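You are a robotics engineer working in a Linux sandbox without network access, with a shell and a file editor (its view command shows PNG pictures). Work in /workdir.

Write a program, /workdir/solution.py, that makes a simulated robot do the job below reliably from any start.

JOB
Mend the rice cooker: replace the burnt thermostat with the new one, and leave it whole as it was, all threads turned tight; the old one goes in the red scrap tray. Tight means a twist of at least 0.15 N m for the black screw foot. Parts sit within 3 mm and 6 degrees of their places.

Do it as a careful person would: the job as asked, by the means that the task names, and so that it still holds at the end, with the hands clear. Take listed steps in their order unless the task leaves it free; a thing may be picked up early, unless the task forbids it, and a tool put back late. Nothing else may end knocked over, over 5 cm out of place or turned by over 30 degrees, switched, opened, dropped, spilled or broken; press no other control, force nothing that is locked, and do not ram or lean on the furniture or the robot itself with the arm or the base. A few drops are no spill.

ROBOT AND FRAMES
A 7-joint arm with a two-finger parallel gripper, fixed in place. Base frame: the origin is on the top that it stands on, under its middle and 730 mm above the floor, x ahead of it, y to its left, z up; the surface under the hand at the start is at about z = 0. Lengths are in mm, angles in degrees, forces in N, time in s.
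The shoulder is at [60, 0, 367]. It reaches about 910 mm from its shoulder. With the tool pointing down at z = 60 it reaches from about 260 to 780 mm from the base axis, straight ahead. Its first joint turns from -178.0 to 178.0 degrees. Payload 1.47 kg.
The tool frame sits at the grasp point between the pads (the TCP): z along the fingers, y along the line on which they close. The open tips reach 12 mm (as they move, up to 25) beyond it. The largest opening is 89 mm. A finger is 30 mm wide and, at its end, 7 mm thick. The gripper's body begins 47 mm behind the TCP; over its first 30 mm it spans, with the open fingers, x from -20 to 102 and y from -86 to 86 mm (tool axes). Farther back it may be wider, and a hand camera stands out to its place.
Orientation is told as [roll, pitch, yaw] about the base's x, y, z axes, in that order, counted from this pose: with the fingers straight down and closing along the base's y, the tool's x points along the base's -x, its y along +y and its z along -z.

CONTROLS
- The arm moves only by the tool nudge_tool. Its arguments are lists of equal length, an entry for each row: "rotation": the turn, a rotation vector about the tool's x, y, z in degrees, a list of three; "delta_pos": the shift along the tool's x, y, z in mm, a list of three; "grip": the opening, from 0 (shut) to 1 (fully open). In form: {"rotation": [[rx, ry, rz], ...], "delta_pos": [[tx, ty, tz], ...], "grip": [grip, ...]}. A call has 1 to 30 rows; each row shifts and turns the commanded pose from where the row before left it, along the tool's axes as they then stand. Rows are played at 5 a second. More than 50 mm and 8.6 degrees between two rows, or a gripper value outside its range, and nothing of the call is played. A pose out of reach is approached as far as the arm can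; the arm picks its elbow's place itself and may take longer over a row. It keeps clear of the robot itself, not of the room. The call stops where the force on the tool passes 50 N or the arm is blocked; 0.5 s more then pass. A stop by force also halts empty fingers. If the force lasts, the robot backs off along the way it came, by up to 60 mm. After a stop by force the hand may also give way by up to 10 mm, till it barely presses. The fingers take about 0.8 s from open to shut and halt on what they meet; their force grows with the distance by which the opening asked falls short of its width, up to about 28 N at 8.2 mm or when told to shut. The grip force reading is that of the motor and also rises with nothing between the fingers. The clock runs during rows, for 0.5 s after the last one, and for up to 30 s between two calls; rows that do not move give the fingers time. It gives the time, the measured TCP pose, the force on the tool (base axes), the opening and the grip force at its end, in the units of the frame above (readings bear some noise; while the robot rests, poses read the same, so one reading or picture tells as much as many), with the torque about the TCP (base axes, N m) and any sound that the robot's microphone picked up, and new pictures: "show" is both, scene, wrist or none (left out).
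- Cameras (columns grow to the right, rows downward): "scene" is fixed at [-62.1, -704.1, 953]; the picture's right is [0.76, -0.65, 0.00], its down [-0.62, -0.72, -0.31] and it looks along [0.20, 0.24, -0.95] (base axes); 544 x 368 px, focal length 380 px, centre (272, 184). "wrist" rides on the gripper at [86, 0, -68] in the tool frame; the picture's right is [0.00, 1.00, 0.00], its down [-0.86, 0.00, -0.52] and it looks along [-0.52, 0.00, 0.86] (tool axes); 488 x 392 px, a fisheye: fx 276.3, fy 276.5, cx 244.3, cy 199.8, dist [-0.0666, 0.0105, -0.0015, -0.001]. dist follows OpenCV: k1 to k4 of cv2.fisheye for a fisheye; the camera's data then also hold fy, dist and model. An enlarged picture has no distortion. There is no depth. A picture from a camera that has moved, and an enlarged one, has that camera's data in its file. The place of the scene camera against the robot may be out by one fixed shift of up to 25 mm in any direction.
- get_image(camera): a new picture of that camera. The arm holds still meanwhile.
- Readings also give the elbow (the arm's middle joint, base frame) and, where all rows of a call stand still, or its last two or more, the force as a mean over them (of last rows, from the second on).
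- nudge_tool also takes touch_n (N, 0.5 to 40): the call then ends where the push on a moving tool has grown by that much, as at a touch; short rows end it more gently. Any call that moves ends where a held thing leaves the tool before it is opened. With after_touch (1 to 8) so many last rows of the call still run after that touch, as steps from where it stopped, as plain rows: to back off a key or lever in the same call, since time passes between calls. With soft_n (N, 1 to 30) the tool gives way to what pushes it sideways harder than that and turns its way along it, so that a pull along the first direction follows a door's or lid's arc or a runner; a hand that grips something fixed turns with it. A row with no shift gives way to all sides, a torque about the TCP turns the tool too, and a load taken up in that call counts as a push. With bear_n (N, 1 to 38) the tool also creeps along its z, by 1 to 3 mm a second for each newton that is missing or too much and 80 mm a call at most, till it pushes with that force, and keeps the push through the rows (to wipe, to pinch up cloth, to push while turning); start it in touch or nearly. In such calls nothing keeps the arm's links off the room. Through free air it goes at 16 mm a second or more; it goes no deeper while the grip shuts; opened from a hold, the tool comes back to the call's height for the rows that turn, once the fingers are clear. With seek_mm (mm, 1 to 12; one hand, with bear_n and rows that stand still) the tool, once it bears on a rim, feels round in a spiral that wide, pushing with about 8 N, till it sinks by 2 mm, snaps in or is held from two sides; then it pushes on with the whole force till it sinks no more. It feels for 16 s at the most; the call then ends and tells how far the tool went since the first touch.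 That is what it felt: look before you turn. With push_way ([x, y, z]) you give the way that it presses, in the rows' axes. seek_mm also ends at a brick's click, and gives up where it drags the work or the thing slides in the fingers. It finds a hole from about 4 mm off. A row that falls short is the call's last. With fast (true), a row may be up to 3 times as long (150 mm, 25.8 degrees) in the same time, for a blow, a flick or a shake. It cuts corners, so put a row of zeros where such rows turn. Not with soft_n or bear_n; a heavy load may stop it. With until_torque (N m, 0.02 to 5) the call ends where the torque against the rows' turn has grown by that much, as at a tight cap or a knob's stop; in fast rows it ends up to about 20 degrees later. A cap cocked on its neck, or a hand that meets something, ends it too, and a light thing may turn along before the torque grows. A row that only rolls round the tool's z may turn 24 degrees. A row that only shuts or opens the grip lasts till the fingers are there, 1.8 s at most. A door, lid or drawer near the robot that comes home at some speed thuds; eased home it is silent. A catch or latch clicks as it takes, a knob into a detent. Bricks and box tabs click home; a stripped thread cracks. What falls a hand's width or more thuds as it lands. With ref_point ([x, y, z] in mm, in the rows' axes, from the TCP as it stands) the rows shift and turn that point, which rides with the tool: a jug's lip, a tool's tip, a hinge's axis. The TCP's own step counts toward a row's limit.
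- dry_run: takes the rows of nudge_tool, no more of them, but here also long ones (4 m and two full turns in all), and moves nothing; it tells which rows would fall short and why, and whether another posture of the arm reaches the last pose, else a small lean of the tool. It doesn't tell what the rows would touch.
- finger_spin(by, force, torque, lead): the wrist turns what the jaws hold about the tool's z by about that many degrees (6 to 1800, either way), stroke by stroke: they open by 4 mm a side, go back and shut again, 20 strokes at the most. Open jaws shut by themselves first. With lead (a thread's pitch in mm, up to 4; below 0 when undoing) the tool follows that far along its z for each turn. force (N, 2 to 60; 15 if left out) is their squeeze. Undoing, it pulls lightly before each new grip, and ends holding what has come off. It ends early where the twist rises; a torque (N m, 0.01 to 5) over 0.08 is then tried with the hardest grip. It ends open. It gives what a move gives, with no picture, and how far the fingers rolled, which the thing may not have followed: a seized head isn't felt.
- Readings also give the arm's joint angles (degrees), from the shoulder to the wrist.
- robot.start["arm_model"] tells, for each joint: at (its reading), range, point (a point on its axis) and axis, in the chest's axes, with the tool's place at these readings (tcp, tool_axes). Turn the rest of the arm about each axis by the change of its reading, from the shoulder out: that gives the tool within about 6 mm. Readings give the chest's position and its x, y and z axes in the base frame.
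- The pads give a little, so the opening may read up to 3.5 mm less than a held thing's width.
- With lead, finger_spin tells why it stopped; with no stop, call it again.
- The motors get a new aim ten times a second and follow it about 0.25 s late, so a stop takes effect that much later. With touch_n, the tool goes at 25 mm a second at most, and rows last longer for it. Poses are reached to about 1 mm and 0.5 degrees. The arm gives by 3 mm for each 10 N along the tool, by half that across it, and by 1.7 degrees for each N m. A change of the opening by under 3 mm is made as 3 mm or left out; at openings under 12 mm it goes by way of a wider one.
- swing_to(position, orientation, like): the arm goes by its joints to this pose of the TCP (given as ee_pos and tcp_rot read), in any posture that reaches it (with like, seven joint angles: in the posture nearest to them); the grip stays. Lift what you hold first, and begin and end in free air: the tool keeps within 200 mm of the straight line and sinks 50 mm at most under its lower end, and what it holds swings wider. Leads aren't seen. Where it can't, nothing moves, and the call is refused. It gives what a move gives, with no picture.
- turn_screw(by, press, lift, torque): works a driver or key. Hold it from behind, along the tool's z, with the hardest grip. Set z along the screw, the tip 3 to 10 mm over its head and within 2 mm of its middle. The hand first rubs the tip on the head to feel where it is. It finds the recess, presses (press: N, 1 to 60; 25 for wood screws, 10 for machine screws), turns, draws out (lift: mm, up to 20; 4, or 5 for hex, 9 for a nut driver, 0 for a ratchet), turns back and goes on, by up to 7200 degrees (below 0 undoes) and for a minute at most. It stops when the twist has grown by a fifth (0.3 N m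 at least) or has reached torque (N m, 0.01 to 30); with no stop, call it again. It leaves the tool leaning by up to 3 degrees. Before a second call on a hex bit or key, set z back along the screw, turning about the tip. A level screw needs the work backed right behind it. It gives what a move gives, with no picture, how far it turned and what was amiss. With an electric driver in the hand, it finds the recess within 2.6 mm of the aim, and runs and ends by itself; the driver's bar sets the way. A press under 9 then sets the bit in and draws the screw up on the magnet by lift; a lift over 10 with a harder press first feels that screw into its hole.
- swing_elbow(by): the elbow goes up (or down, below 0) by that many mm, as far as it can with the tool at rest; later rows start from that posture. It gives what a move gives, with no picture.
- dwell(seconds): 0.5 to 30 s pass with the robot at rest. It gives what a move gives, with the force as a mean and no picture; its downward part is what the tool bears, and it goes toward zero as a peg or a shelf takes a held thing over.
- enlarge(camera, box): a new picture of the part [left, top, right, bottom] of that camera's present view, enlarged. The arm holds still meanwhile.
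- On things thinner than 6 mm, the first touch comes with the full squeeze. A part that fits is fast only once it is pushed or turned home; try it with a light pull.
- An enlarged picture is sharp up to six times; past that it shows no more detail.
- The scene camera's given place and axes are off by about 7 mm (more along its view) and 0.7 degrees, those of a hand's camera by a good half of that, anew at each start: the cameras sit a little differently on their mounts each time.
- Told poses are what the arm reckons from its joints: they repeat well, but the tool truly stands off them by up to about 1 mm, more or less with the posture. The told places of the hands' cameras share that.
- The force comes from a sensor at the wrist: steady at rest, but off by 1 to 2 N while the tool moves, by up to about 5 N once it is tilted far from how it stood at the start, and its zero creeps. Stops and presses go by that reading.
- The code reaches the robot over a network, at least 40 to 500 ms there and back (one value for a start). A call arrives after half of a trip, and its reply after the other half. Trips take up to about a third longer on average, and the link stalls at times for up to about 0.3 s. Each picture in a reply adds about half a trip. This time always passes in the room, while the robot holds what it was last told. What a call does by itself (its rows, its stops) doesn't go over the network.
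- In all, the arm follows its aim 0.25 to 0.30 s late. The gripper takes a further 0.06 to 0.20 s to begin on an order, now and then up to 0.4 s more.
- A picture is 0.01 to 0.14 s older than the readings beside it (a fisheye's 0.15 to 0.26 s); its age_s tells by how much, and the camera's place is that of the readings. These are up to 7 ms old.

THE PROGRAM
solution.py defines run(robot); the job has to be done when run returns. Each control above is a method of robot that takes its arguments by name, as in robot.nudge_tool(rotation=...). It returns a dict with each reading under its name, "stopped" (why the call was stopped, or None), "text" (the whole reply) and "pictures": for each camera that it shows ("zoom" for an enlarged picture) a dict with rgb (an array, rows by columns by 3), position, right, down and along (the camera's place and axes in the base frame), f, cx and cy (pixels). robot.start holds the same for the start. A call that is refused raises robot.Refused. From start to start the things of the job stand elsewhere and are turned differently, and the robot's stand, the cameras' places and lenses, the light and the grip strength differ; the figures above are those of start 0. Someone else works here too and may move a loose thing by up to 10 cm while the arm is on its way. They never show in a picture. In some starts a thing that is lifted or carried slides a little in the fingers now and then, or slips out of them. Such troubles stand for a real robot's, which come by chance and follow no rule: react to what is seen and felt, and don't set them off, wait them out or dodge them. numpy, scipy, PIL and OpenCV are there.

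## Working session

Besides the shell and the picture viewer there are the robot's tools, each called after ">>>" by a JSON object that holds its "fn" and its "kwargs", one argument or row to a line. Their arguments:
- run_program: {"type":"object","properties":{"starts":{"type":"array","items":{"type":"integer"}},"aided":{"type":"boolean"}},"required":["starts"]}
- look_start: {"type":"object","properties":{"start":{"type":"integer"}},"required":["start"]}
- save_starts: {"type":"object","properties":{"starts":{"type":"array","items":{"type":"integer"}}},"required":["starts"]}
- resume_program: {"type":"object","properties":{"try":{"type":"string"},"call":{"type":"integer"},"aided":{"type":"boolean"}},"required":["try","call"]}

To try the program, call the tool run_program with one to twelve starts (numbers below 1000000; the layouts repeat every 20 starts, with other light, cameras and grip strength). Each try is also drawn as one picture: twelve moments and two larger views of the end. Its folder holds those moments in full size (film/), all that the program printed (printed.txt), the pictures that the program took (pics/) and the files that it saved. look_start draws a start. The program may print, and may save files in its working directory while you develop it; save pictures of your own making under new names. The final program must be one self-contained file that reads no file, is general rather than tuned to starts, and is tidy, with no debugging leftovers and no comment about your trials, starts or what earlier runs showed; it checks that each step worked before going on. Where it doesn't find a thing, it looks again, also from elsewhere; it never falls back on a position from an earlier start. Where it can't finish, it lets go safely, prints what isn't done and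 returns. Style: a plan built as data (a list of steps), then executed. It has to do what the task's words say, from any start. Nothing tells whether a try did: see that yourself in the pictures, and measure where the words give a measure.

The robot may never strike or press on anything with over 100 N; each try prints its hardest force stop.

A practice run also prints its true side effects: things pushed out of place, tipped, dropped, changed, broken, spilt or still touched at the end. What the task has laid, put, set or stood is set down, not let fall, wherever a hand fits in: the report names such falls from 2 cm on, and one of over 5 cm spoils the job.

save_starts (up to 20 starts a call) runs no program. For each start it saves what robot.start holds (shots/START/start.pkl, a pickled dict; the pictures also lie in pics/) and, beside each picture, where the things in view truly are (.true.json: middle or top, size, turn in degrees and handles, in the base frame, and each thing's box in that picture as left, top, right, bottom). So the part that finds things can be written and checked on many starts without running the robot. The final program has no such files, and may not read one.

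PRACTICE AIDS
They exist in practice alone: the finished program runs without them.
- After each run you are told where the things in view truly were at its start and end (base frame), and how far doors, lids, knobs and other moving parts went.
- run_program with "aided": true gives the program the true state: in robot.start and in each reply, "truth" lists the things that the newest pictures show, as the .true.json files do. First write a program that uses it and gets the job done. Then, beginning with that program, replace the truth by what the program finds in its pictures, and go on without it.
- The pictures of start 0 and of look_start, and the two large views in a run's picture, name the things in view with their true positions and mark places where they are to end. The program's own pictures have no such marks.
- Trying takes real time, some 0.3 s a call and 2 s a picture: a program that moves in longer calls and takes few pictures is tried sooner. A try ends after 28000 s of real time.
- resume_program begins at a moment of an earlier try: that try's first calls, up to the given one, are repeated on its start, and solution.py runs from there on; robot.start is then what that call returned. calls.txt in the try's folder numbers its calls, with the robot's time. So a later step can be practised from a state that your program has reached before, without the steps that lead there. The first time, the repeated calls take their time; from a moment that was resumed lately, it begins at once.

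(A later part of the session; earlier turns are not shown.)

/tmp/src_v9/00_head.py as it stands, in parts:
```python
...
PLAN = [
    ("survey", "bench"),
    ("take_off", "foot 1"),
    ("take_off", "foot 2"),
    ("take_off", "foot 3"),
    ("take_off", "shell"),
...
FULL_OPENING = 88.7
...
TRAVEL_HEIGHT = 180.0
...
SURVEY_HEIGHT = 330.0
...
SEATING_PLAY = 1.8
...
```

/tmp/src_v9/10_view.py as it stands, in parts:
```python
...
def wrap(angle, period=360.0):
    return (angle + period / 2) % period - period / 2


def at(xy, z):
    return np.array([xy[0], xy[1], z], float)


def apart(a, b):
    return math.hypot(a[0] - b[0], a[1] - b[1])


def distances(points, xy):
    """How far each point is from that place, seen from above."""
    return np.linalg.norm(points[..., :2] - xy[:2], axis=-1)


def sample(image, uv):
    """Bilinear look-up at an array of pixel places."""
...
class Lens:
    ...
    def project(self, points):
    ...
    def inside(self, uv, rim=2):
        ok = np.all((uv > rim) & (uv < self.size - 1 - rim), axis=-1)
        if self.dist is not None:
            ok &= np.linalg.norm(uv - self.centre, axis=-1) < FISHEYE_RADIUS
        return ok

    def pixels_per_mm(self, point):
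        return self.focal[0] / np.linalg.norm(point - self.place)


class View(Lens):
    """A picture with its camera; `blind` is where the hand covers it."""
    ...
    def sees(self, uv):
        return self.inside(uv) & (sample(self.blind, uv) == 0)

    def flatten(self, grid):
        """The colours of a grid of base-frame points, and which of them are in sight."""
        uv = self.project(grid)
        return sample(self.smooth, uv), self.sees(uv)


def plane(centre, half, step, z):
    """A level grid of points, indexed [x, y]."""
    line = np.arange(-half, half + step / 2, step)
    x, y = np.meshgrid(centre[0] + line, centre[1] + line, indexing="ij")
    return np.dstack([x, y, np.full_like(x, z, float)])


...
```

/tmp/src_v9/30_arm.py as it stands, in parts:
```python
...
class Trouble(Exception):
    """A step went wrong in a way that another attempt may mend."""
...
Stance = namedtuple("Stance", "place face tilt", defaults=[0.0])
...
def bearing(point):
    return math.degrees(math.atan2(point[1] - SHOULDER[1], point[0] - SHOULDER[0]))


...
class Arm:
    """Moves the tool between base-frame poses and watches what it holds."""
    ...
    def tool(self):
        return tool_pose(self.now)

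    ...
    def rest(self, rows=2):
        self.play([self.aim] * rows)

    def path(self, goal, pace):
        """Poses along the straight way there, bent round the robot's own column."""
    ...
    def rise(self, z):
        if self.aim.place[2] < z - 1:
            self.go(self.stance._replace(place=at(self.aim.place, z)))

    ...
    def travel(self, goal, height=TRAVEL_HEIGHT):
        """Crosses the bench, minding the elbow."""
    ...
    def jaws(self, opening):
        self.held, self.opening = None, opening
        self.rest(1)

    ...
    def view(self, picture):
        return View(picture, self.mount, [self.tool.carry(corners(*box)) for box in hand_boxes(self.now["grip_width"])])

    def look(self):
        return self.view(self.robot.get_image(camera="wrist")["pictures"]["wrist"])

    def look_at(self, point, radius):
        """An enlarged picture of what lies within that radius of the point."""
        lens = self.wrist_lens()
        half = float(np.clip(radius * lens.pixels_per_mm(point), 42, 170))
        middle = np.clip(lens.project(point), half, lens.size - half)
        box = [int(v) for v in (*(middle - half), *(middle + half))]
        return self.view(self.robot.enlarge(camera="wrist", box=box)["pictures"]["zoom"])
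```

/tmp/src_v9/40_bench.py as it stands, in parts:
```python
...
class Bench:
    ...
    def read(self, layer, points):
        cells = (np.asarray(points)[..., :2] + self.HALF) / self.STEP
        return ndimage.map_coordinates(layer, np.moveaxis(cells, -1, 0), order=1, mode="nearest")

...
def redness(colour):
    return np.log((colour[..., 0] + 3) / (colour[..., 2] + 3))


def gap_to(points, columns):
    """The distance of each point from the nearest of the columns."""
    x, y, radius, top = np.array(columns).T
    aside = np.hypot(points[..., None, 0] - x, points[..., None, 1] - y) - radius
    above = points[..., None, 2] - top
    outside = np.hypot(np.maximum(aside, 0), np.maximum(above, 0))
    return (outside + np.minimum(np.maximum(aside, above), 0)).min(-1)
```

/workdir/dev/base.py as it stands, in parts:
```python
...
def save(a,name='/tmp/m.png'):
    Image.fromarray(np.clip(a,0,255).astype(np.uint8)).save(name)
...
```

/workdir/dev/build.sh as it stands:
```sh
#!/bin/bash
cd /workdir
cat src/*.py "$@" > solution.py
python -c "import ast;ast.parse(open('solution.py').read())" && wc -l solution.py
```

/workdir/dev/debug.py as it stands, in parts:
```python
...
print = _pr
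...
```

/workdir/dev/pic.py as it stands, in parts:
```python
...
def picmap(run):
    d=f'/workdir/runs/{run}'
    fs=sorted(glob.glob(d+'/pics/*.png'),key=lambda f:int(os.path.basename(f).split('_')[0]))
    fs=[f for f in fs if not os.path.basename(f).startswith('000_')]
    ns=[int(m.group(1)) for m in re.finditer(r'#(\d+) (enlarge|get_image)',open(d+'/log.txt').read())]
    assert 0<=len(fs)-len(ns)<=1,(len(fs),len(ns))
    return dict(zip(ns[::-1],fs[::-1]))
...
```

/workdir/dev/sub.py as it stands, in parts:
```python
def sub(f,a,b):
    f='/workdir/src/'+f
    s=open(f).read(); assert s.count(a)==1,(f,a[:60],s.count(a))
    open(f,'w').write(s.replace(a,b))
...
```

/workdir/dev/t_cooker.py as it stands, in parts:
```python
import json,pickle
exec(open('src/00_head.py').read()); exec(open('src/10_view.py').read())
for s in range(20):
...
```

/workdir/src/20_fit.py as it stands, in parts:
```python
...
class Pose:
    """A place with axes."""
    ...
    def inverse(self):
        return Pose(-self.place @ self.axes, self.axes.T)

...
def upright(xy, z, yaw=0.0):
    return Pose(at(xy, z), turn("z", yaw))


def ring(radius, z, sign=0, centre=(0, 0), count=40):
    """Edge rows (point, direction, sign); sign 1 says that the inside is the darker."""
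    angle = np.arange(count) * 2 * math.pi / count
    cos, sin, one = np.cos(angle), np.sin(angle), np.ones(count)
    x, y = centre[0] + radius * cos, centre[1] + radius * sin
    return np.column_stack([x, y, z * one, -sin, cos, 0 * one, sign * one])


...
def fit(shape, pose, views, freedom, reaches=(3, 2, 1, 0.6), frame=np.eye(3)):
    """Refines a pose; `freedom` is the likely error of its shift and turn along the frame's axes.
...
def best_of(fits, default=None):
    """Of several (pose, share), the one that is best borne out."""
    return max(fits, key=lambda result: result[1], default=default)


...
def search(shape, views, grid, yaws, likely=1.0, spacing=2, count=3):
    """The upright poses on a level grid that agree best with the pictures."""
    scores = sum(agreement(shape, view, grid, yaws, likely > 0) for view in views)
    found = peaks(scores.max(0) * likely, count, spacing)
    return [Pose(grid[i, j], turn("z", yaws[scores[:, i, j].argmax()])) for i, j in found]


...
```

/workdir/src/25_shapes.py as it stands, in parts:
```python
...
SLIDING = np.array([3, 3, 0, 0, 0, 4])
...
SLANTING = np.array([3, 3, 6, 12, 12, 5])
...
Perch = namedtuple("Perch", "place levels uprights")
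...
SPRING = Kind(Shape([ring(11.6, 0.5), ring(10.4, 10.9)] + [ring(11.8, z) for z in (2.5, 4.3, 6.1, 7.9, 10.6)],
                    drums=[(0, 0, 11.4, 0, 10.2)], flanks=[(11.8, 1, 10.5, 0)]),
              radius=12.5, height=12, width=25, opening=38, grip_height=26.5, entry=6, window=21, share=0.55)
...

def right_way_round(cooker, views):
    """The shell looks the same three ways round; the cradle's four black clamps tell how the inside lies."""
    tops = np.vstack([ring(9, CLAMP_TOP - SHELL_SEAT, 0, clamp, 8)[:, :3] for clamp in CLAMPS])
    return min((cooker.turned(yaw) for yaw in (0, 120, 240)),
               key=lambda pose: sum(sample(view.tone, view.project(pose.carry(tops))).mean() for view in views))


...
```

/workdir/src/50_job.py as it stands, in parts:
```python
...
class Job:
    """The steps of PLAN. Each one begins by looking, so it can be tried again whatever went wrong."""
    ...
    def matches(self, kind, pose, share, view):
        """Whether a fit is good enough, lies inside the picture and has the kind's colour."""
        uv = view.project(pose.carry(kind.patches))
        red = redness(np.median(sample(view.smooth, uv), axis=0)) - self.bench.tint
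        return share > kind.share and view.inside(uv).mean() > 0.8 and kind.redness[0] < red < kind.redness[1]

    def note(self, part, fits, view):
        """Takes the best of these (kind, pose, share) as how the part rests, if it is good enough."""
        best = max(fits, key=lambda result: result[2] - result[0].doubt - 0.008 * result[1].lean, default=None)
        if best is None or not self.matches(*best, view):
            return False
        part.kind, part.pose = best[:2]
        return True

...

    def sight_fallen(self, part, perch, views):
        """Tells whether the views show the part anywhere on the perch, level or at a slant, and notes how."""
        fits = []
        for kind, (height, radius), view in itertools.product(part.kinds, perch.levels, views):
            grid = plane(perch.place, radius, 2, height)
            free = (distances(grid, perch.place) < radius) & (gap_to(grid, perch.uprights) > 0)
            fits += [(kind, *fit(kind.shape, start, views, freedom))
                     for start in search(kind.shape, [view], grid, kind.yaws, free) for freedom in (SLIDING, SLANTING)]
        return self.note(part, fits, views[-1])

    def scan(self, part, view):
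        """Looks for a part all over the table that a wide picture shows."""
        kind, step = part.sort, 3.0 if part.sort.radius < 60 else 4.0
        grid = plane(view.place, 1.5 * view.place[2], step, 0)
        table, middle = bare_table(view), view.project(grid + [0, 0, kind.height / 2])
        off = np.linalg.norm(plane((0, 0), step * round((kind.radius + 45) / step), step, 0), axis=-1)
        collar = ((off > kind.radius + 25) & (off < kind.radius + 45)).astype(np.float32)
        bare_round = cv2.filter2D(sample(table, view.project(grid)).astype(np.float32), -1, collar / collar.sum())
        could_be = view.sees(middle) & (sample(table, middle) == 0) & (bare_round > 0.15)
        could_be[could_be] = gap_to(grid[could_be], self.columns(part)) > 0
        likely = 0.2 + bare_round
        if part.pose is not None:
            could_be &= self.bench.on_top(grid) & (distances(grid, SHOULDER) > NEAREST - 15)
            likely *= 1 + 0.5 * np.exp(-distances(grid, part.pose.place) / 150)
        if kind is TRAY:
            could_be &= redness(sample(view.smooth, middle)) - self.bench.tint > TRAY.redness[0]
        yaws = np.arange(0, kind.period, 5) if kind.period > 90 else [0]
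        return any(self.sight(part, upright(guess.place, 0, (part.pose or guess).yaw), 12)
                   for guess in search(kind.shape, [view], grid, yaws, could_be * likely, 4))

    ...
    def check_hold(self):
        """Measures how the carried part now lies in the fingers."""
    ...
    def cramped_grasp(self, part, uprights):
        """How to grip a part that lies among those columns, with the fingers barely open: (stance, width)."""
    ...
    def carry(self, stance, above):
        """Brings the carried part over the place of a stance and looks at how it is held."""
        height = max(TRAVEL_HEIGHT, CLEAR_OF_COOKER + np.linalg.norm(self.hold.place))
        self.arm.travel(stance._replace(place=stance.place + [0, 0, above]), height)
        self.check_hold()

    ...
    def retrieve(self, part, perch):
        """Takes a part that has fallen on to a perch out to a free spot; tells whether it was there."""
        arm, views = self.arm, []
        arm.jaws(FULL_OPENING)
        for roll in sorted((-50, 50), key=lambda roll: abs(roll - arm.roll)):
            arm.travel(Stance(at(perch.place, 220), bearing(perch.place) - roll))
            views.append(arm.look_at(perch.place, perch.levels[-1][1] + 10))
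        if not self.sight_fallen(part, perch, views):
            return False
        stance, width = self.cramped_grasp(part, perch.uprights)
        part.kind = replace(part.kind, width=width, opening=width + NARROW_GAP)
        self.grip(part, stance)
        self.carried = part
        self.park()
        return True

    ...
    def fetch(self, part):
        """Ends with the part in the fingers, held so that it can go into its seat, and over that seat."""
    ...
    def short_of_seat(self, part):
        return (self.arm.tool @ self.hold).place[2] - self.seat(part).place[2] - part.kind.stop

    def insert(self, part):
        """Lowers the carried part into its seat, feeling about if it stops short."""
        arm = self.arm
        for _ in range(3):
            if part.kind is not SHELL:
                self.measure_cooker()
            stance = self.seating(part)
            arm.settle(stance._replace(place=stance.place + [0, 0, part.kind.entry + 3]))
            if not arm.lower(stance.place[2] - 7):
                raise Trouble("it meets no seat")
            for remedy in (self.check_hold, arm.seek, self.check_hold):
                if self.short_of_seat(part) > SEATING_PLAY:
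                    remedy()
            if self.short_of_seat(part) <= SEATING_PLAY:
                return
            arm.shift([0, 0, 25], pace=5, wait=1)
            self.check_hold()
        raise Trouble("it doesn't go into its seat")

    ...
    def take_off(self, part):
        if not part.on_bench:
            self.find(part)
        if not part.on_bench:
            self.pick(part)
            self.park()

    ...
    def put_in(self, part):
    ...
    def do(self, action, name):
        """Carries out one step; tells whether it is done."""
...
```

```bash
cd /workdir && python - <<'E'
exec(open('/workdir/dev/sub.py').read())
sub('10_view.py','''        return sample(self.smooth, uv), self.sees(uv)
''','''        return sample(self.smooth, uv), self.sees(uv)

    def ripple(self, grid):
        """How much fine texture, such as a spring's coils, there is round each point of a grid."""
        scale, grey = self.pixels_per_mm(grid.mean((0, 1))), self.tone.mean(-1)
        fine = np.minimum(np.abs(grey - cv2.GaussianBlur(grey, (0, 0), 0.8 * scale)), 0.4)
        return sample(cv2.GaussianBlur(fine, (0, 0), 3.5 * scale), self.project(grid))
''')
s=open('src/50_job.py').read()
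a=s.index('    def sight_fallen('); b=s.index('    def scan(')
s=s[:a]+'''    def sight_fallen(self, part, perch):
        """Tells whether the part lies on the perch, and notes how. A doubtful find gets a closer look."""
        arm = self.arm
        arm.jaws(FULL_OPENING)
        for margin in (10, part.sort.radius + 10):
            views = []
            for roll in sorted((-50, 50), key=lambda roll: abs(roll - arm.roll)):
                arm.travel(Stance(at(perch.place, 220), bearing(perch.place) - roll + 25 * wrap(self.attempt - 1, 5)))
                views.append(arm.look_at(perch.place, perch.levels[-1][1] + margin))
            fits = [each for kind in part.kinds for each in fallen_fits(kind, perch, views, part.sort is SPRING)]
            if self.note(part, fits, views[-1]):
                return True
            pose, share = best_of((each[1:] for each in fits), (None, 0))
            if share < 0.4:
                break
            perch = Perch(pose.place + [0, 0, 10], [(height, 10) for height, _ in perch.levels], perch.uprights)
        return False

'''+s[b:]
a=s.index('        arm, views = self.arm, []\n        arm.jaws(FULL_OPENING)'); b=s.index('        stance, width = self.cramped_grasp(')
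s=s[:a]+'''        if not self.sight_fallen(part, perch):
            return False
'''+s[b:]
open('src/50_job.py','w').write(s)
open('src/25_shapes.py','a').write('''

def fallen_fits(kind, perch, views, coiled):
    """Fits (kind, pose, share) on every level of a perch, both lying flat and at a slant."""
    for height, radius in perch.levels:
        grid = plane(perch.place, radius, 1 if coiled else 2, height)
        free = (distances(grid, perch.place) < radius) & (gap_to(grid, perch.uprights) > 0)
        if coiled:
            ripple = free * np.min([view.ripple(grid + [0, 0, kind.height / 2]) for view in views], 0)
            starts = search(kind.shape, views, grid, kind.yaws, ripple > 0.7 * ripple.max(), 1, 12)
        else:
            starts = [start for view in views for start in search(kind.shape, [view], grid, kind.yaws, free, 3, 6)]
        for start, freedom in itertools.product(starts, (SLIDING, SLANTING)):
            yield kind, *fit(kind.shape, start, views, freedom)
''')
E
tail -25 src/25_shapes.py | head -12; cat > /tmp/b.py <<'E'
def body(job, robot):
    job.parts["spring"].pose = upright(robot.start["ee_pos"], TRAVEL_HEIGHT, 0)
    for action, name in PLAN[6:11]:
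        if not job.do(action, name):
            print("FAILED", action, name)
            break
E
python dev/resume.py 044_start243 1 /tmp/b.py
```

```text
        return fit(kind.shape, start, [view], SLIDING * [1, 1, 1, 1, 1, kind.period > 0], (2, 1, 0.6))

    starts = search(kind.shape, [view], plane(guess.place, spread, 1.5, guess.place[2]), guess.yaw + kind.yaws)
    pose, share = best_of(map(refine, starts), (guess, 0))
    if kind is SPRING:      # along the line of sight, one coil passes for the next
        sight_line = at(view.place - pose.place, 0) / max(1.0, apart(view.place, pose.place))
        pose, share = best_of(refine(pose.moved(k * sight_line)) for k in np.linspace(-6, 6, 17))
    if kind is SHELL:
        phases = [pose.turned(yaw) for yaw in range(0, 120, 15)]
        pose, share = refine(max(phases, key=lambda phase: hole_contrast(phase, view)))
    return upright(pose.place, pose.place[2], guess.yaw + wrap(pose.yaw - guess.yaw, kind.period or 1)), share

1919 solution.py
[(0, 1, 'bridge'), (1, 115, 'spring')]
```

>>> {"fn": "resume_program", "kwargs": {
  "try": "044_start243",
  "call": 398
}}

```text
start 243: the program ran to its end; ended at 1293 s after 277 calls; force stops 0; side effects: none; picture: runs/046_start243/film.png
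truly, at the start (base frame, mm): new thermostat middle [579.0, -288.0, 14.0], turned 42.0 degrees; cream base shell middle [493.0, -115.0, 107.0], turned -45.0 degrees; black screw foot middle [535.0, -73.0, 121.0], turned -45.0 degrees; black screw foot middle [508.0, -173.0, 121.0], turned -45.0 degrees; black screw foot middle [435.0, -100.0, 121.0], turned -45.0 degrees; scrap tray top [710.0, -263.0, 4.0], turned 173.0 degrees; red scrap tray middle [710.0, -263.0, 13.0], turned 173.0 degrees
truly, at the end (base frame, mm): new thermostat middle [493.0, -115.0, 78.0], turned 106.0 degrees; coil spring middle [517.0, -103.0, 85.0], turned 38.0 degrees; cream base shell middle [312.0, -246.0, 19.0], turned -80.0 degrees; metal bridge middle [493.0, -115.0, 103.0], turned 135.0 degrees; black screw foot middle [483.0, 85.0, 10.0], turned 129.0 degrees; black screw foot middle [372.0, -385.0, 10.0], turned 6.0 degrees; black screw foot middle [563.0, -365.0, 10.0], turned -39.0 degrees; burnt thermostat middle [710.0, -262.0, 18.0], turned -97.0 degrees; scrap tray top [710.0, -263.0, 4.0], turned 173.0 degrees; rice cooker leaflet middle [776.0, -30.0, 133.0], turned -50.0 degrees; red scrap tray middle [710.0, -263.0, 13.0], turned 173.0 degrees; green round capacitor middle [285.0, 70.0, 25.0], turned 135.0 degrees; large yellow transformer middle [399.0, 185.0, 27.0], turned 135.0 degrees; large brown capacitor middle [275.0, 156.0, 32.0], turned 45.0 degrees; small teal transformer middle [237.0, 118.0, 22.0], turned -45.0 degrees; black round capacitor middle [199.0, 80.0, 22.0], turned 45.0 degrees
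put_in spring: it doesn't go into its seat
```

```bash
cd /workdir && grep -v -E "^   #|alts|COOKER" runs/046_start243/log.txt | cut -c1-175; ls runs/046_start243/pics | grep png | tail -32 | tr '\n' ' '
```

```text
 > take_off ['spring']
  SEE in_cooker spring #5 share 0.41 red 0.32 NO [492.79 -115.03 86.33] yaw 135.5 lean 0.7 
 > retrieve ['spring']
  SEE sight_fallen spring-lying #11 share 0.70 red 0.05 ok [477.89 -73.30 72.00] yaw -102.7 lean 0.0 
 > park []
  SPOT spring-lying [503.1 -415.2]
  HOLD spring-lying #21 share 0.89 hold [3.20 -0.17 31.60] change [0.18 -0.17 -0.29] rot [-0.0 0.3 -1.7] world [503.61 -415.27 34.70] yaw -128.0 lean 0.5 
 > release []
 > scrap ['burnt thermostat']
  SEE in_cooker burnt #30 share 0.85 red 0.41 ok [492.87 -115.62 63.88] yaw 135.3 lean 0.2 
 > pick ['burnt thermostat']
  SEE sight tray #38 share 0.78 red 0.96 ok [709.38 -262.55 0.00] yaw 173.0 lean 0.0 
  HOLD burnt #39 share 0.73 hold [0.02 -0.06 34.57] change [0.31 -0.06 0.06] rot [-0.1 0.6 0.1] world [671.97 -224.42 156.03] yaw 134.8 lean 0.8 
 > release []
  SEE sight tray #49 share 0.99 red 0.77 ok [710.49 -262.79 0.00] yaw 173.0 lean 0.0 
  SEE sight burnt #50 share 0.57 red 0.40 ok [710.74 -261.75 4.00] yaw 161.1 lean 0.0 
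 > put_in ['new thermostat']
  SEE in_cooker new #53 share 0.29 red 0.05 NO [493.09 -115.11 63.32] yaw 136.3 lean 0.1 
  SEATED False [-182.82 62.82 -64.00] yaw -92.5 lean 0.0
  SEE sight new #57 share 0.91 red -0.00 ok [579.21 -288.13 0.00] yaw 42.9 lean 0.0 
 > pick ['new thermostat']
  HOLD new #66 share 0.96 hold [0.21 -0.03 34.18] change [0.11 -0.03 -0.12] rot [-0.1 0.2 0.0] world [493.04 -115.28 93.72] yaw 45.4 lean 0.1 
 > insert ['new thermostat']
 > release []
  SEE in_cooker new #75 share 0.96 red -0.01 ok [492.83 -115.29 64.00] yaw 135.3 lean 0.6 
  SEATED True [-0.02 0.10 -0.00] yaw -0.2 lean 0.6
 > put_in ['spring']
  SEE in_cooker spring #78 share 0.24 red 0.86 NO [492.61 -114.90 86.73] yaw 135.5 lean 0.7 
  SEATED False [-217.67 206.66 -86.00] yaw 94.7 lean 0.0
  SEE sight spring #82 share 0.75 red 0.06 ok [507.23 -411.24 0.00] yaw -129.8 lean 0.0 
 > pick ['spring']
  HOLD spring #92 share 0.66 hold [0.05 0.16 27.37] change [0.07 0.16 -0.42] rot [-0.1 -1.3 0.0] world [492.35 -114.42 113.73] yaw -44.6 lean 1.6 
 > insert ['spring']
  HOLD spring #98 share 0.72 hold [-0.01 0.20 26.92] change [-0.05 0.04 -0.45] rot [-0.0 -0.4 0.0] world [493.61 -115.94 88.88] yaw -44.1 lean 1.4 
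  HOLD spring #102 share 0.72 hold [-0.11 -0.11 26.49] change [-0.11 -0.32 -0.43] rot [-0.1 -0.5 0.0] world [493.42 -111.83 89.31] yaw -44.2 lean 1.7 
  HOLD spring #104 share 0.73 hold [-0.27 -0.04 26.67] change [-0.16 0.08 0.18] rot [0.1 0.4 0.0] world [493.01 -111.40 113.13] yaw -44.1 lean 1.3 
  HOLD spring #111 share 0.75 hold [-0.14 -0.32 26.55] change [0.13 -0.28 -0.13] rot [-0.0 -0.2 0.0] world [492.98 -114.61 89.16] yaw -44.4 lean 0.4 
  HOLD spring #115 share 0.74 hold [-0.20 -0.20 26.73] change [-0.05 0.12 0.19] rot [0.0 0.8 0.0] world [495.55 -111.36 88.97] yaw -44.6 lean 0.4 
  HOLD spring #117 share 0.70 hold [-0.27 -0.13 26.63] change [-0.07 0.07 -0.11] rot [0.2 0.6 -0.0] world [494.85 -112.29 114.47] yaw -44.6 lean 1.0 
  HOLD spring #124 share 0.73 hold [-0.35 0.18 26.75] change [-0.08 0.31 0.12] rot [0.2 0.5 0.0] world [492.19 -115.84 89.06] yaw -44.1 lean 0.4 
  HOLD spring #128 share 0.75 hold [-0.47 0.55 26.32] change [-0.12 0.36 -0.43] rot [0.0 0.4 0.0] world [495.63 -112.95 89.38] yaw -44.3 lean 1.0 
  HOLD spring #130 share 0.72 hold [-0.39 0.77 26.79] change [0.09 0.22 0.47] rot [0.1 0.5 -0.0] world [495.57 -113.78 114.71] yaw -44.3 lean 1.4 
!! put_in spring: it doesn't go into its seat
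 > recover []
 > park []
  SPOT spring [582.9 -295.2]
  HOLD spring #134 share 0.71 hold [-0.31 0.78 26.40] change [0.07 0.01 -0.39] rot [-0.1 -0.9 -0.0] world [583.08 -295.01 35.40] yaw -59.0 lean 0.9 
 > release []
 > put_in ['spring']
  SEE in_cooker spring #146 share 0.33 red 0.87 NO [493.14 -114.68 86.46] yaw 135.5 lean 0.5 
  SEATED False [-190.42 64.73 -86.00] yaw 165.4 lean 0.0
  SEE sight spring #150 share 0.76 red -0.00 ok [584.82 -294.61 0.00] yaw -59.0 lean 0.0 
 > pick ['spring']
  HOLD spring #159 share 0.72 hold [-0.01 -0.03 26.61] change [0.08 -0.03 -0.59] rot [0.1 -1.3 0.0] world [493.01 -115.22 114.29] yaw -44.3 lean 1.6 
 > insert ['spring']
  HOLD spring #165 share 0.73 hold [-0.24 -0.25 26.55] change [-0.22 -0.22 -0.06] rot [-0.1 0.0 -0.0] world [493.66 -115.62 89.95] yaw -44.4 lean 1.4 
  HOLD spring #169 share 0.74 hold [-0.27 -0.35 26.55] change [-0.03 -0.10 0.01] rot [-0.0 0.3 -0.0] world [495.66 -111.86 89.64] yaw -44.6 lean 1.1 
  HOLD spring #171 share 0.73 hold [-0.26 -0.33 26.58] change [0.01 0.02 0.02] rot [0.1 0.2 -0.0] world [495.96 -112.48 115.52] yaw -44.6 lean 0.9 
  HOLD spring #178 share 0.74 hold [-0.35 -0.58 26.20] change [-0.08 -0.25 -0.38] rot [-0.1 -0.8 -0.0] world [493.43 -115.15 89.80] yaw -44.7 lean 2.0 
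  HOLD spring #182 share 0.71 hold [-0.23 -0.59 28.38] change [0.11 -0.01 2.18] rot [-0.1 -0.3 0.0] world [496.00 -112.15 88.22] yaw -44.6 lean 2.1 
  HOLD spring #184 share 0.60 hold [-0.34 -0.84 29.11] change [-0.11 -0.25 0.72] rot [-0.3 0.3 -0.0] world [495.46 -112.28 111.69] yaw -44.7 lean 1.8 
 > release []
  SEE in_cooker spring #194 share 0.68 red 0.11 ok [492.60 -115.08 85.37] yaw 135.5 lean 0.2 
  SEATED True [0.45 0.22 -0.63] yaw 0.0 lean 0.2
 > clip_on ['bridge']
  SEE sight bridge-inv #198 share 0.81 red 0.65 ok [463.21 -326.46 0.00] yaw 70.1 lean 0.0 
 > turn_over ['bridge']
  TURNPLACE [468.08 -365.23 0.00] yaw -151.8 lean 0.0 roll 110 clear [41, 33]
 > pick ['bridge']
  HOLD bridge-inv #208 share 0.80 hold [0.10 -0.23 28.68] change [0.39 -0.23 0.68] rot [0.0 -1.1 -0.4] world [468.05 -365.70 34.62] yaw 29.0 lean 1.2 
 > release []
  SEE sight bridge-inv #218 share 0.78 red 0.67 ok [468.91 -365.80 0.00] yaw 29.0 lean 0.0 
 > turn_over ['bridge']
  TURNPLACE [468.08 -365.23 0.00] yaw -151.8 lean 0.0 roll 110 clear [41, 33]
 > release []
  SEE sight bridge #239 share 0.82 red 0.69 ok [474.10 -363.01 0.00] yaw 29.6 lean 0.0 
 > pick ['bridge']
  HOLD bridge #248 share 0.78 hold [0.06 0.14 26.78] change [0.13 0.14 -0.52] rot [0.1 -2.0 -1.1] world [492.88 -114.61 129.52] yaw 136.9 lean 1.9 
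 > insert ['bridge']
  HOLD bridge #255 share 0.74 hold [-0.13 0.04 26.34] change [-0.19 -0.10 -0.44] rot [0.1 -0.7 0.3] world [494.92 -114.85 113.67] yaw 135.0 lean 0.5 
  HOLD bridge #259 share 0.72 hold [-0.09 -0.02 26.28] change [0.05 -0.06 -0.07] rot [0.1 -0.2 0.2] world [498.06 -113.21 113.74] yaw 134.7 lean 0.5 
  HOLD bridge #261 share 0.84 hold [-0.36 0.16 25.99] change [-0.28 0.18 -0.29] rot [0.1 -0.7 -0.1] world [497.76 -113.30 139.42] yaw 134.8 lean 1.3 
 > release []
  SEE in_cooker bridge #277 share 0.90 red 0.58 ok [493.39 -115.56 99.54] yaw 135.5 lean 0.3 
  SEATED True [-0.49 0.03 0.54] yaw 0.0 lean 0.3
574_zoom.png 580_zoom.png 585_zoom.png 587_zoom.png 591_zoom.png 602_zoom.png 603_zoom.png 607_zoom.png 616_zoom.png 617_zoom.png 623_zoom.png 627_zoom.png 629_zoom.png 630_zoom.png 636_zoom.png 640_zoom.png 642_zoom.png 643_zoom.png 652_zoom.png 653_zoom.png 657_zoom.png 667_zoom.png 677_zoom.png 699_zoom.png 708_zoom.png 709_zoom.png 715_zoom.png 720_zoom.png 722_zoom.png 723_zoom.png 737_zoom.png 738_zoom.png 
```

```bash
cd /workdir && cat > dev/m2.py <<'E'
"""m2.py RUN COLS SIZE N...: montage of the pictures with these numbers."""
from PIL import Image, ImageDraw
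import glob,sys
run,cols,s=sys.argv[1],int(sys.argv[2]),int(sys.argv[3])
fs=[f for n in sys.argv[4:] for f in glob.glob(f'/workdir/runs/{run}*/pics/{int(n):03d}_*.png')]
M=Image.new('RGB',(s*cols,s*((len(fs)+cols-1)//cols))); d=ImageDraw.Draw(M)
for i,f in enumerate(fs):
    im=Image.open(f).convert('RGB'); im.thumbnail((s,s)); M.paste(im,((i%cols)*s,(i//cols)*s)); d.text(((i%cols)*s+3,(i//cols)*s+3),f.split('/')[-1],fill=(255,255,0))
M.save('/tmp/m.png')
E
python dev/m2.py 046 5 290 543 553 559 563 607 611 620 652 653 708 715 720 722 737 738; awk '/put_in \[.spring/{f=1} f&&/^   #/{print} /#101 /{exit}' runs/046_start243/log.txt | cut -c1-150 | tail -18; grep -E "^   #(18[5-9]|19[0-3]|24[5-9]|25[0-9]) " runs/046_start243/log.txt | cut -c1-170
```

```text
   #84 nudge n6 t920 p[508.8 -411.8 40.3] r[0.0 0.2 60.2] F[0.4 -0.8 1.2] Tz0.03 w37.5 g0.1 j3 -18 j7 64   
   #85 nudge n5 t921 p[506.8 -410.8 39.6] r[-0.4 -0.2 60.2] F[0.3 -0.8 1.0] Tz0.03 w37.5 g0.0 j3 -18 j7 63   
   #86 nudge n5 t923 p[507.3 -411.1 40.7] r[0.4 -0.2 60.2] F[0.6 -1.1 0.9] Tz0.03 w37.5 g0.0 j3 -18 j7 64   
   #87 nudge n4 t925 p[507.0 -411.3 27.7] r[0.4 -0.2 60.2] F[0.4 -1.0 1.0] Tz0.03 w37.5 g0.1 j3 -17 j7 64 {'touch_n': 3.0}  
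   #88 nudge n1 t926 p[507.1 -411.3 27.8] r[0.4 -0.2 60.2] F[0.3 -0.9 1.1] Tz0.03 w23.2 g26.1 j3 -17 j7 64   
   #89 nudge n4 t928 p[507.3 -411.4 181.4] r[0.4 -0.2 60.2] F[0.3 -0.8 0.7] Tz0.02 w22.9 g25.3 j3 -23 j7 67   
   #90 nudge n11 t931 p[492.9 -116.2 181.8] r[0.0 -0.4 145.5] F[0.3 -1.2 0.8] Tz0.02 w22.9 g26.4 j3 -6 j7 18   
   #91 nudge n4 t933 p[492.6 -114.4 141.1] r[0.0 -0.5 145.4] F[0.3 -1.3 0.6] Tz0.02 w22.9 g25.4 j3 -6 j7 17   
   #92 enlarge [195, 215, 295, 315]
   #93 enlarge [76, 52, 416, 392]
   #94 nudge n5 t935 p[492.7 -114.5 121.5] r[0.0 -0.5 145.4] F[0.6 -0.7 1.1] Tz0.02 w22.9 g25.4 j3 -6 j7 17   
   #95 nudge n5 t937 p[493.2 -115.5 123.2] r[-0.2 0.2 145.9] F[0.0 -0.7 1.0] Tz0.03 w22.9 g25.2 j3 -6 j7 16   
   #96 nudge n11 t940 p[493.4 -115.7 115.8] r[-0.2 0.2 145.9] F[-0.3 -1.2 1.6] Tz0.03 w22.9 g25.5 j3 -6 j7 16 {'touch_n': 3.0} stopped in row 7: the f
   #97 nudge n7 t941 p[493.6 -115.8 115.8] r[-0.2 0.2 145.9] F[0.1 -1.2 1.3] Tz0.03 w22.9 g25.7 j3 -6 j7 16 {'touch_n': 3.0} stopped in row 3: the for
   #98 enlarge [195, 215, 295, 315]
   #99 nudge n2 t959 p[492.8 -113.0 115.8] r[0.0 0.3 144.8] F[-0.3 -1.3 6.8] Tz0.04 w22.9 g26.5 j3 -6 j7 18 {'bear_n': 6, 'seek_mm': 3}  
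   #100 nudge n1 t960 p[493.4 -111.9 115.8] r[0.1 0.2 145.9] F[-1.1 -1.6 4.8] Tz0.03 w22.9 g26.0 j3 -6 j7 17   
   #101 nudge n1 t961 p[493.4 -111.9 115.8] r[0.1 0.2 145.9] F[-1.2 -1.6 4.6] Tz0.03 w22.9 g25.6 j3 -6 j7 17   
   #185 enlarge [81, 52, 421, 392]
   #186 nudge n5 t1138 p[492.0 -116.2 125.1] r[0.0 1.7 146.5] F[-0.1 -0.6 1.2] Tz0.02 w22.9 g24.8 j3 -8 j7 16   
   #187 nudge n5 t1139 p[492.2 -115.9 123.7] r[0.0 1.8 145.6] F[0.4 -0.6 1.3] Tz0.02 w22.9 g25.3 j3 -8 j7 17   
   #188 nudge n11 t1142 p[492.2 -116.4 115.8] r[0.0 1.8 145.6] F[0.0 -0.8 1.6] Tz0.03 w22.9 g24.7 j3 -8 j7 16 {'touch_n': 3.0} stopped in row 8: the force on the tool cha
   #189 nudge n6 t1143 p[492.3 -116.5 115.8] r[0.0 1.8 145.6] F[0.1 -0.9 1.5] Tz0.03 w22.9 g25.1 j3 -8 j7 16 {'touch_n': 3.0} stopped in row 2: the force on the tool chan
   #190 nudge n1 t1144 p[492.3 -116.5 115.7] r[0.0 1.8 145.6] F[0.2 -1.0 1.3] Tz0.02 w38.1 g0.1 j3 -8 j7 16   
   #191 nudge n2 t1146 p[492.0 -116.3 189.8] r[0.0 1.8 145.6] F[-0.1 -1.2 1.1] Tz0.03 w38.1 g0.1 j3 -10 j7 19   
   #192 nudge n4 t1148 p[488.3 -91.2 189.3] r[-0.2 0.0 135.6] F[0.3 -0.6 1.0] Tz0.02 w38.1 g0.1 j3 -9 j7 31   
   #193 enlarge [119, 17, 416, 314]
   #245 nudge n4 t1235 p[473.5 -362.9 180.2] r[-0.2 -0.1 30.1] F[0.3 -0.8 0.5] Tz0.02 w18.0 g27.4 j3 10 j7 113   
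   #246 nudge n14 t1239 p[491.3 -115.3 179.5] r[0.0 0.0 136.4] F[0.4 -0.9 0.2] Tz0.01 w18.0 g28.2 j3 34 j7 36   
   #247 nudge n3 t1240 p[492.9 -114.5 156.3] r[-0.1 0.0 136.2] F[0.1 -0.6 0.2] Tz0.02 w18.0 g27.8 j3 35 j7 40   
   #248 enlarge [119, 138, 370, 389]
   #249 enlarge [77, 55, 414, 392]
   #250 nudge n5 t1243 p[494.1 -113.7 141.3] r[-0.5 2.0 135.3] F[-1.2 0.6 9.6] Tz0.03 w18.0 g28.2 j3 33 j7 44   
   #251 nudge n5 t1245 p[493.9 -113.5 141.3] r[0.2 2.1 134.8] F[-3.3 2.6 18.0] Tz0.03 w18.0 g28.2 j3 32 j7 46   
   #252 nudge n5 t1247 p[494.1 -113.9 140.8] r[0.0 2.0 134.7] F[-5.3 5.4 27.5] Tz0.04 w18.0 g28.2 j3 32 j7 45   
   #253 nudge n15 t1248 p[494.3 -114.2 140.1] r[0.1 2.1 134.6] F[0.2 -1.0 0.4] Tz0.03 w18.0 g27.8 j3 32 j7 46 {'touch_n': 3.0} stopped in row 3: the force on the tool cha
   #254 nudge n15 t1249 p[494.4 -114.2 140.0] r[0.1 2.1 134.6] F[0.4 -0.9 0.6] Tz0.02 w18.0 g27.9 j3 32 j7 46 {'touch_n': 3.0} stopped in row 2: the force on the tool cha
   #255 enlarge [119, 138, 371, 390]
   #256 nudge n2 t1268 p[497.7 -112.6 140.0] r[-0.2 1.9 133.5] F[0.1 -1.1 6.7] Tz0.02 w18.0 g27.9 j3 29 j7 46 {'bear_n': 6, 'seek_mm': 3}  
   #257 nudge n1 t1268 p[497.3 -112.6 140.0] r[0.0 2.3 134.5] F[0.2 -0.8 1.2] Tz0.02 w18.0 g27.4 j3 29 j7 45   
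   #258 nudge n1 t1270 p[497.4 -112.5 140.0] r[0.1 2.3 134.5] F[0.0 -0.9 0.8] Tz0.02 w18.0 g27.5 j3 29 j7 45   
   #259 enlarge [119, 139, 371, 391]
```

View /tmp/m.png

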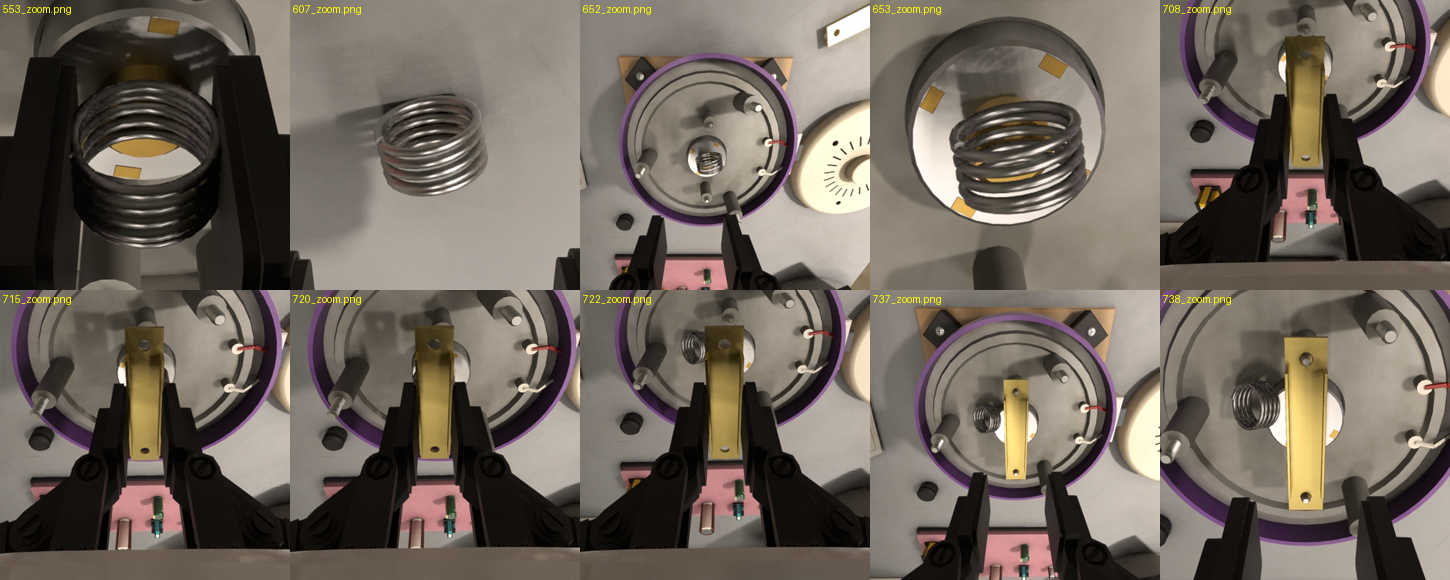

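```bash
cd /workdir && grep -A1 "SEE sight spring" runs/046_start243/log.txt | cut -c1-120; ls -d runs/*/pics | tr '\n' ' '; cat dev/pic.py | head -30
```

```text
  SEE sight spring #82 share 0.75 red 0.06 ok [507.23 -411.24 0.00] yaw -129.8 lean 0.0 
      alts spring 0.75 spring-lying 0.73
--
  SEE sight spring #150 share 0.76 red -0.00 ok [584.82 -294.61 0.00] yaw -59.0 lean 0.0 
      alts spring 0.76 spring-lying 0.79
runs/002_start0/pics runs/045_start243/pics runs/046_start243/pics import glob,re,sys,os
def picmap(run):
    d=f'/workdir/runs/{run}'
    fs=sorted(glob.glob(d+'/pics/*.png'),key=lambda f:int(os.path.basename(f).split('_')[0]))
    fs=[f for f in fs if not os.path.basename(f).startswith('000_')]
    ns=[int(m.group(1)) for m in re.finditer(r'#(\d+) (enlarge|get_image)',open(d+'/log.txt').read())]
    assert 0<=len(fs)-len(ns)<=1,(len(fs),len(ns))
    return dict(zip(ns[::-1],fs[::-1]))
if __name__=='__main__':
    m=picmap(sys.argv[1]); print(' '.join(m[int(n)] for n in sys.argv[2:]))
```

```bash
cd /workdir && python - <<'E'
exec(open('/workdir/dev/sub.py').read())
s=open('src/10_view.py').read()
a=s.index('    def ripple('); b=s.index('\n\ndef plane(')
s=s[:a]+'''    def ripple(self, points, spread):
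        """How much fine texture, such as a spring's coils, there is within that spread of each point."""
        scale, grey = self.pixels_per_mm(points.reshape(-1, 3).mean(0)), self.tone.mean(-1)
        fine = np.minimum(np.abs(grey - cv2.GaussianBlur(grey, (0, 0), 0.8 * scale)), 0.4)
        return sample(cv2.GaussianBlur(fine, (0, 0), spread * scale), self.project(points))
'''+s[b:]
open('src/10_view.py','w').write(s)
sub('25_shapes.py','view.ripple(grid + [0, 0, kind.height / 2])','view.ripple(grid + [0, 0, kind.height / 2], 3.5)')
sub('25_shapes.py','''def right_way_round(''','''def blocked(kind, pose, view):
    """Whether coils show where an upright spring would have its hole."""
    if kind is not SPRING:
        return False
    hole, coils = (view.ripple(pose.carry(ring(radius, 6)[:, :3]), 1).mean() for radius in (2, 11))
    return hole > 0.7 * coils


def right_way_round(''')
sub('50_job.py','''        return share > kind.share and view.inside(uv).mean() > 0.8 and kind.redness[0] < red < kind.redness[1]
''','''        return (share > kind.share and view.inside(uv).mean() > 0.8 and kind.redness[0] < red < kind.redness[1]
                and not blocked(kind, pose, view))
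''')
sub('50_job.py','''        best = max(fits, key=''','''        fits = [each for each in fits if not blocked(*each[:2], view)]
        best = max(fits, key=''')
sub('50_job.py','''            for remedy in (self.check_hold, arm.seek, self.check_hold):
''','''            if self.short_of_seat(part) > part.kind.entry + 3:
                self.check_hold()
            if self.short_of_seat(part) > part.kind.entry + 3:
                raise Trouble("something is in its way")
            for remedy in (self.check_hold, arm.seek, self.check_hold):
''')
sub('50_job.py','''        arm = self.arm
        self.fetch(part)
        arm.heard = ""
''','''        arm = self.arm
        if self.attempt:    # what went wrong may have knocked the spring off
            self.take_off(part)
            self.put_in(self.parts["spring"])
        self.fetch(part)
        arm.heard = ""
''')
E
cat > dev/holes.py <<'E'
import pickle,glob,sys,json,numpy as np,cv2
sys.path.insert(0,'/workdir/dev'); from pic import picmap
exec(''.join(open(f).read() for f in sorted(glob.glob('/workdir/src/*.py'))))
def load(run):
    pm=picmap(run)
    for F in pickle.load(open(f'/workdir/runs/{run}/fits.pkl','rb')):
        if F['kind'].startswith('spring') and F['n'] in pm:
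            f=pm[F['n']]; d=json.load(open(f[:-3]+'json')); d['rgb']=cv2.imread(f)[...,::-1]
            yield F,View(d,F['mount']),f
if __name__=='__main__':
  for d in sorted(glob.glob(f'/workdir/runs/{sys.argv[1]}*')):
    for F,v,f in load(d.split('/')[-1]):
        p=Pose(F['place'],F['axes'])
        h,c=(v.ripple(p.carry(ring(r,6)[:,:3]),1).mean() for r in (2,11))
        print(f.split('/')[-1],F['who'],F['kind'],round(F['share'],2),F['ok'],f'{h:.2f} {c:.2f} {h/c:.2f}')
E
python dev/holes.py 046
```

```text
457_zoom.png in_cooker spring 0.41 False 0.03 0.17 0.18
463_zoom.png sight_fallen spring-lying 0.7 True 0.27 0.18 1.48
474_zoom.png hold spring-lying 0.89 True 0.37 0.25 1.46
532_zoom.png in_cooker spring 0.24 False 0.02 0.18 0.10
537_zoom.png sight spring 0.75 True 0.36 0.33 1.09
547_zoom.png hold spring 0.66 True 0.31 0.34 0.91
553_zoom.png hold spring 0.72 True 0.31 0.33 0.93
558_zoom.png hold spring 0.72 True 0.35 0.33 1.07
560_zoom.png hold spring 0.73 True 0.28 0.34 0.83
567_zoom.png hold spring 0.75 True 0.33 0.33 0.98
571_zoom.png hold spring 0.74 True 0.34 0.33 1.03
573_zoom.png hold spring 0.7 True 0.30 0.34 0.88
580_zoom.png hold spring 0.73 True 0.33 0.34 0.97
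585_zoom.png hold spring 0.75 True 0.33 0.34 0.97
587_zoom.png hold spring 0.72 True 0.29 0.34 0.85
591_zoom.png hold spring 0.71 True 0.28 0.34 0.81
603_zoom.png in_cooker spring 0.33 False 0.02 0.16 0.12
607_zoom.png sight spring 0.76 True 0.38 0.32 1.17
616_zoom.png hold spring 0.72 True 0.33 0.34 0.97
623_zoom.png hold spring 0.73 True 0.32 0.33 0.97
627_zoom.png hold spring 0.74 True 0.34 0.33 1.01
629_zoom.png hold spring 0.73 True 0.29 0.34 0.85
636_zoom.png hold spring 0.74 True 0.32 0.33 0.97
640_zoom.png hold spring 0.71 True 0.38 0.33 1.15
642_zoom.png hold spring 0.6 True 0.36 0.33 1.10
653_zoom.png in_cooker spring 0.68 True 0.37 0.35 1.08
```

```bash
cd /workdir && python - <<'E'
exec(open('/workdir/dev/sub.py').read())
sub('50_job.py','''            if self.short_of_seat(part) > part.kind.entry + 3:
                self.check_hold()
            if self.short_of_seat(part) > part.kind.entry + 3:
                raise Trouble("something is in its way")
            for remedy in (self.check_hold, arm.seek, self.check_hold):
                if self.short_of_seat(part) > SEATING_PLAY:
                    remedy()
''','''            for remedy in (self.check_hold, arm.seek, self.check_hold):
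                if self.short_of_seat(part) > SEATING_PLAY:
                    remedy()
                if self.short_of_seat(part) > part.kind.entry + 3:
                    raise Trouble("something is in its way")
''')
E
cat > dev/stress.py <<'E'


# ======== practice only: lets carried parts go, to exercise the recovery
import random as _rnd
_DROP = dict(rows=None, job=None)
_play0 = Arm.play
def _play(self, poses, **options):
    job = _DROP["job"]
    if _DROP["rows"] is None or options or not (self.held and job.carried) or len(poses) < 2:
        return _play0(self, poses, **options)
    if _DROP["rows"] >= len(poses):
        _DROP["rows"] -= len(poses)
        return _play0(self, poses, **options)
    k, _DROP["rows"] = _DROP["rows"], None
    chunk = poses[:k + 2]
    rows = [a.inverse() @ b for a, b in zip([self.aim] + chunk, chunk)]
    wide = self.held + 7
    self.now = self.robot.nudge_tool(rotation=[Rotation.from_matrix(r.axes).as_rotvec(degrees=True).round(5).tolist() for r in rows],
        delta_pos=[r.place.round(5).tolist() for r in rows], grip=[(self.opening if i < k else wide) / FULL_OPENING for i in range(len(rows))])
    self.aim, self.held, self.opening = self.tool, None, wide
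    self.rest(4)
    raise Trouble(f"LET GO at {apart(self.tool.place, job.cooker.place):.0f} from the middle, z {self.tool.place[2]:.0f}")
Arm.play = _play
def _run0(robot):
    job = _DROP["job"] = Job(robot)
    _rnd.seed(int(np.asarray(robot.start["pictures"]["wrist"]["rgb"]).sum()))
    again = [PLAN[5], PLAN[6], PLAN[9], PLAN[10]]
    steps = [(s, 0) for s in PLAN[:5]] + [(s, 0.55) for s in PLAN[5:11] + again + PLAN[11:13]]
    for (action, name), p in steps:
        _DROP["rows"] = _rnd.randint(0, 9 if action in ("take_off", "scrap") else 15) if _rnd.random() < p else None
        if not job.do(action, name):
            print("FAILED", action, name)
            break
    _DROP["rows"] = None
    job.arm.rise(SURVEY_HEIGHT)
E
dev/build.sh dev/debug.py dev/stress.py
```

```text
1952 solution.py
```

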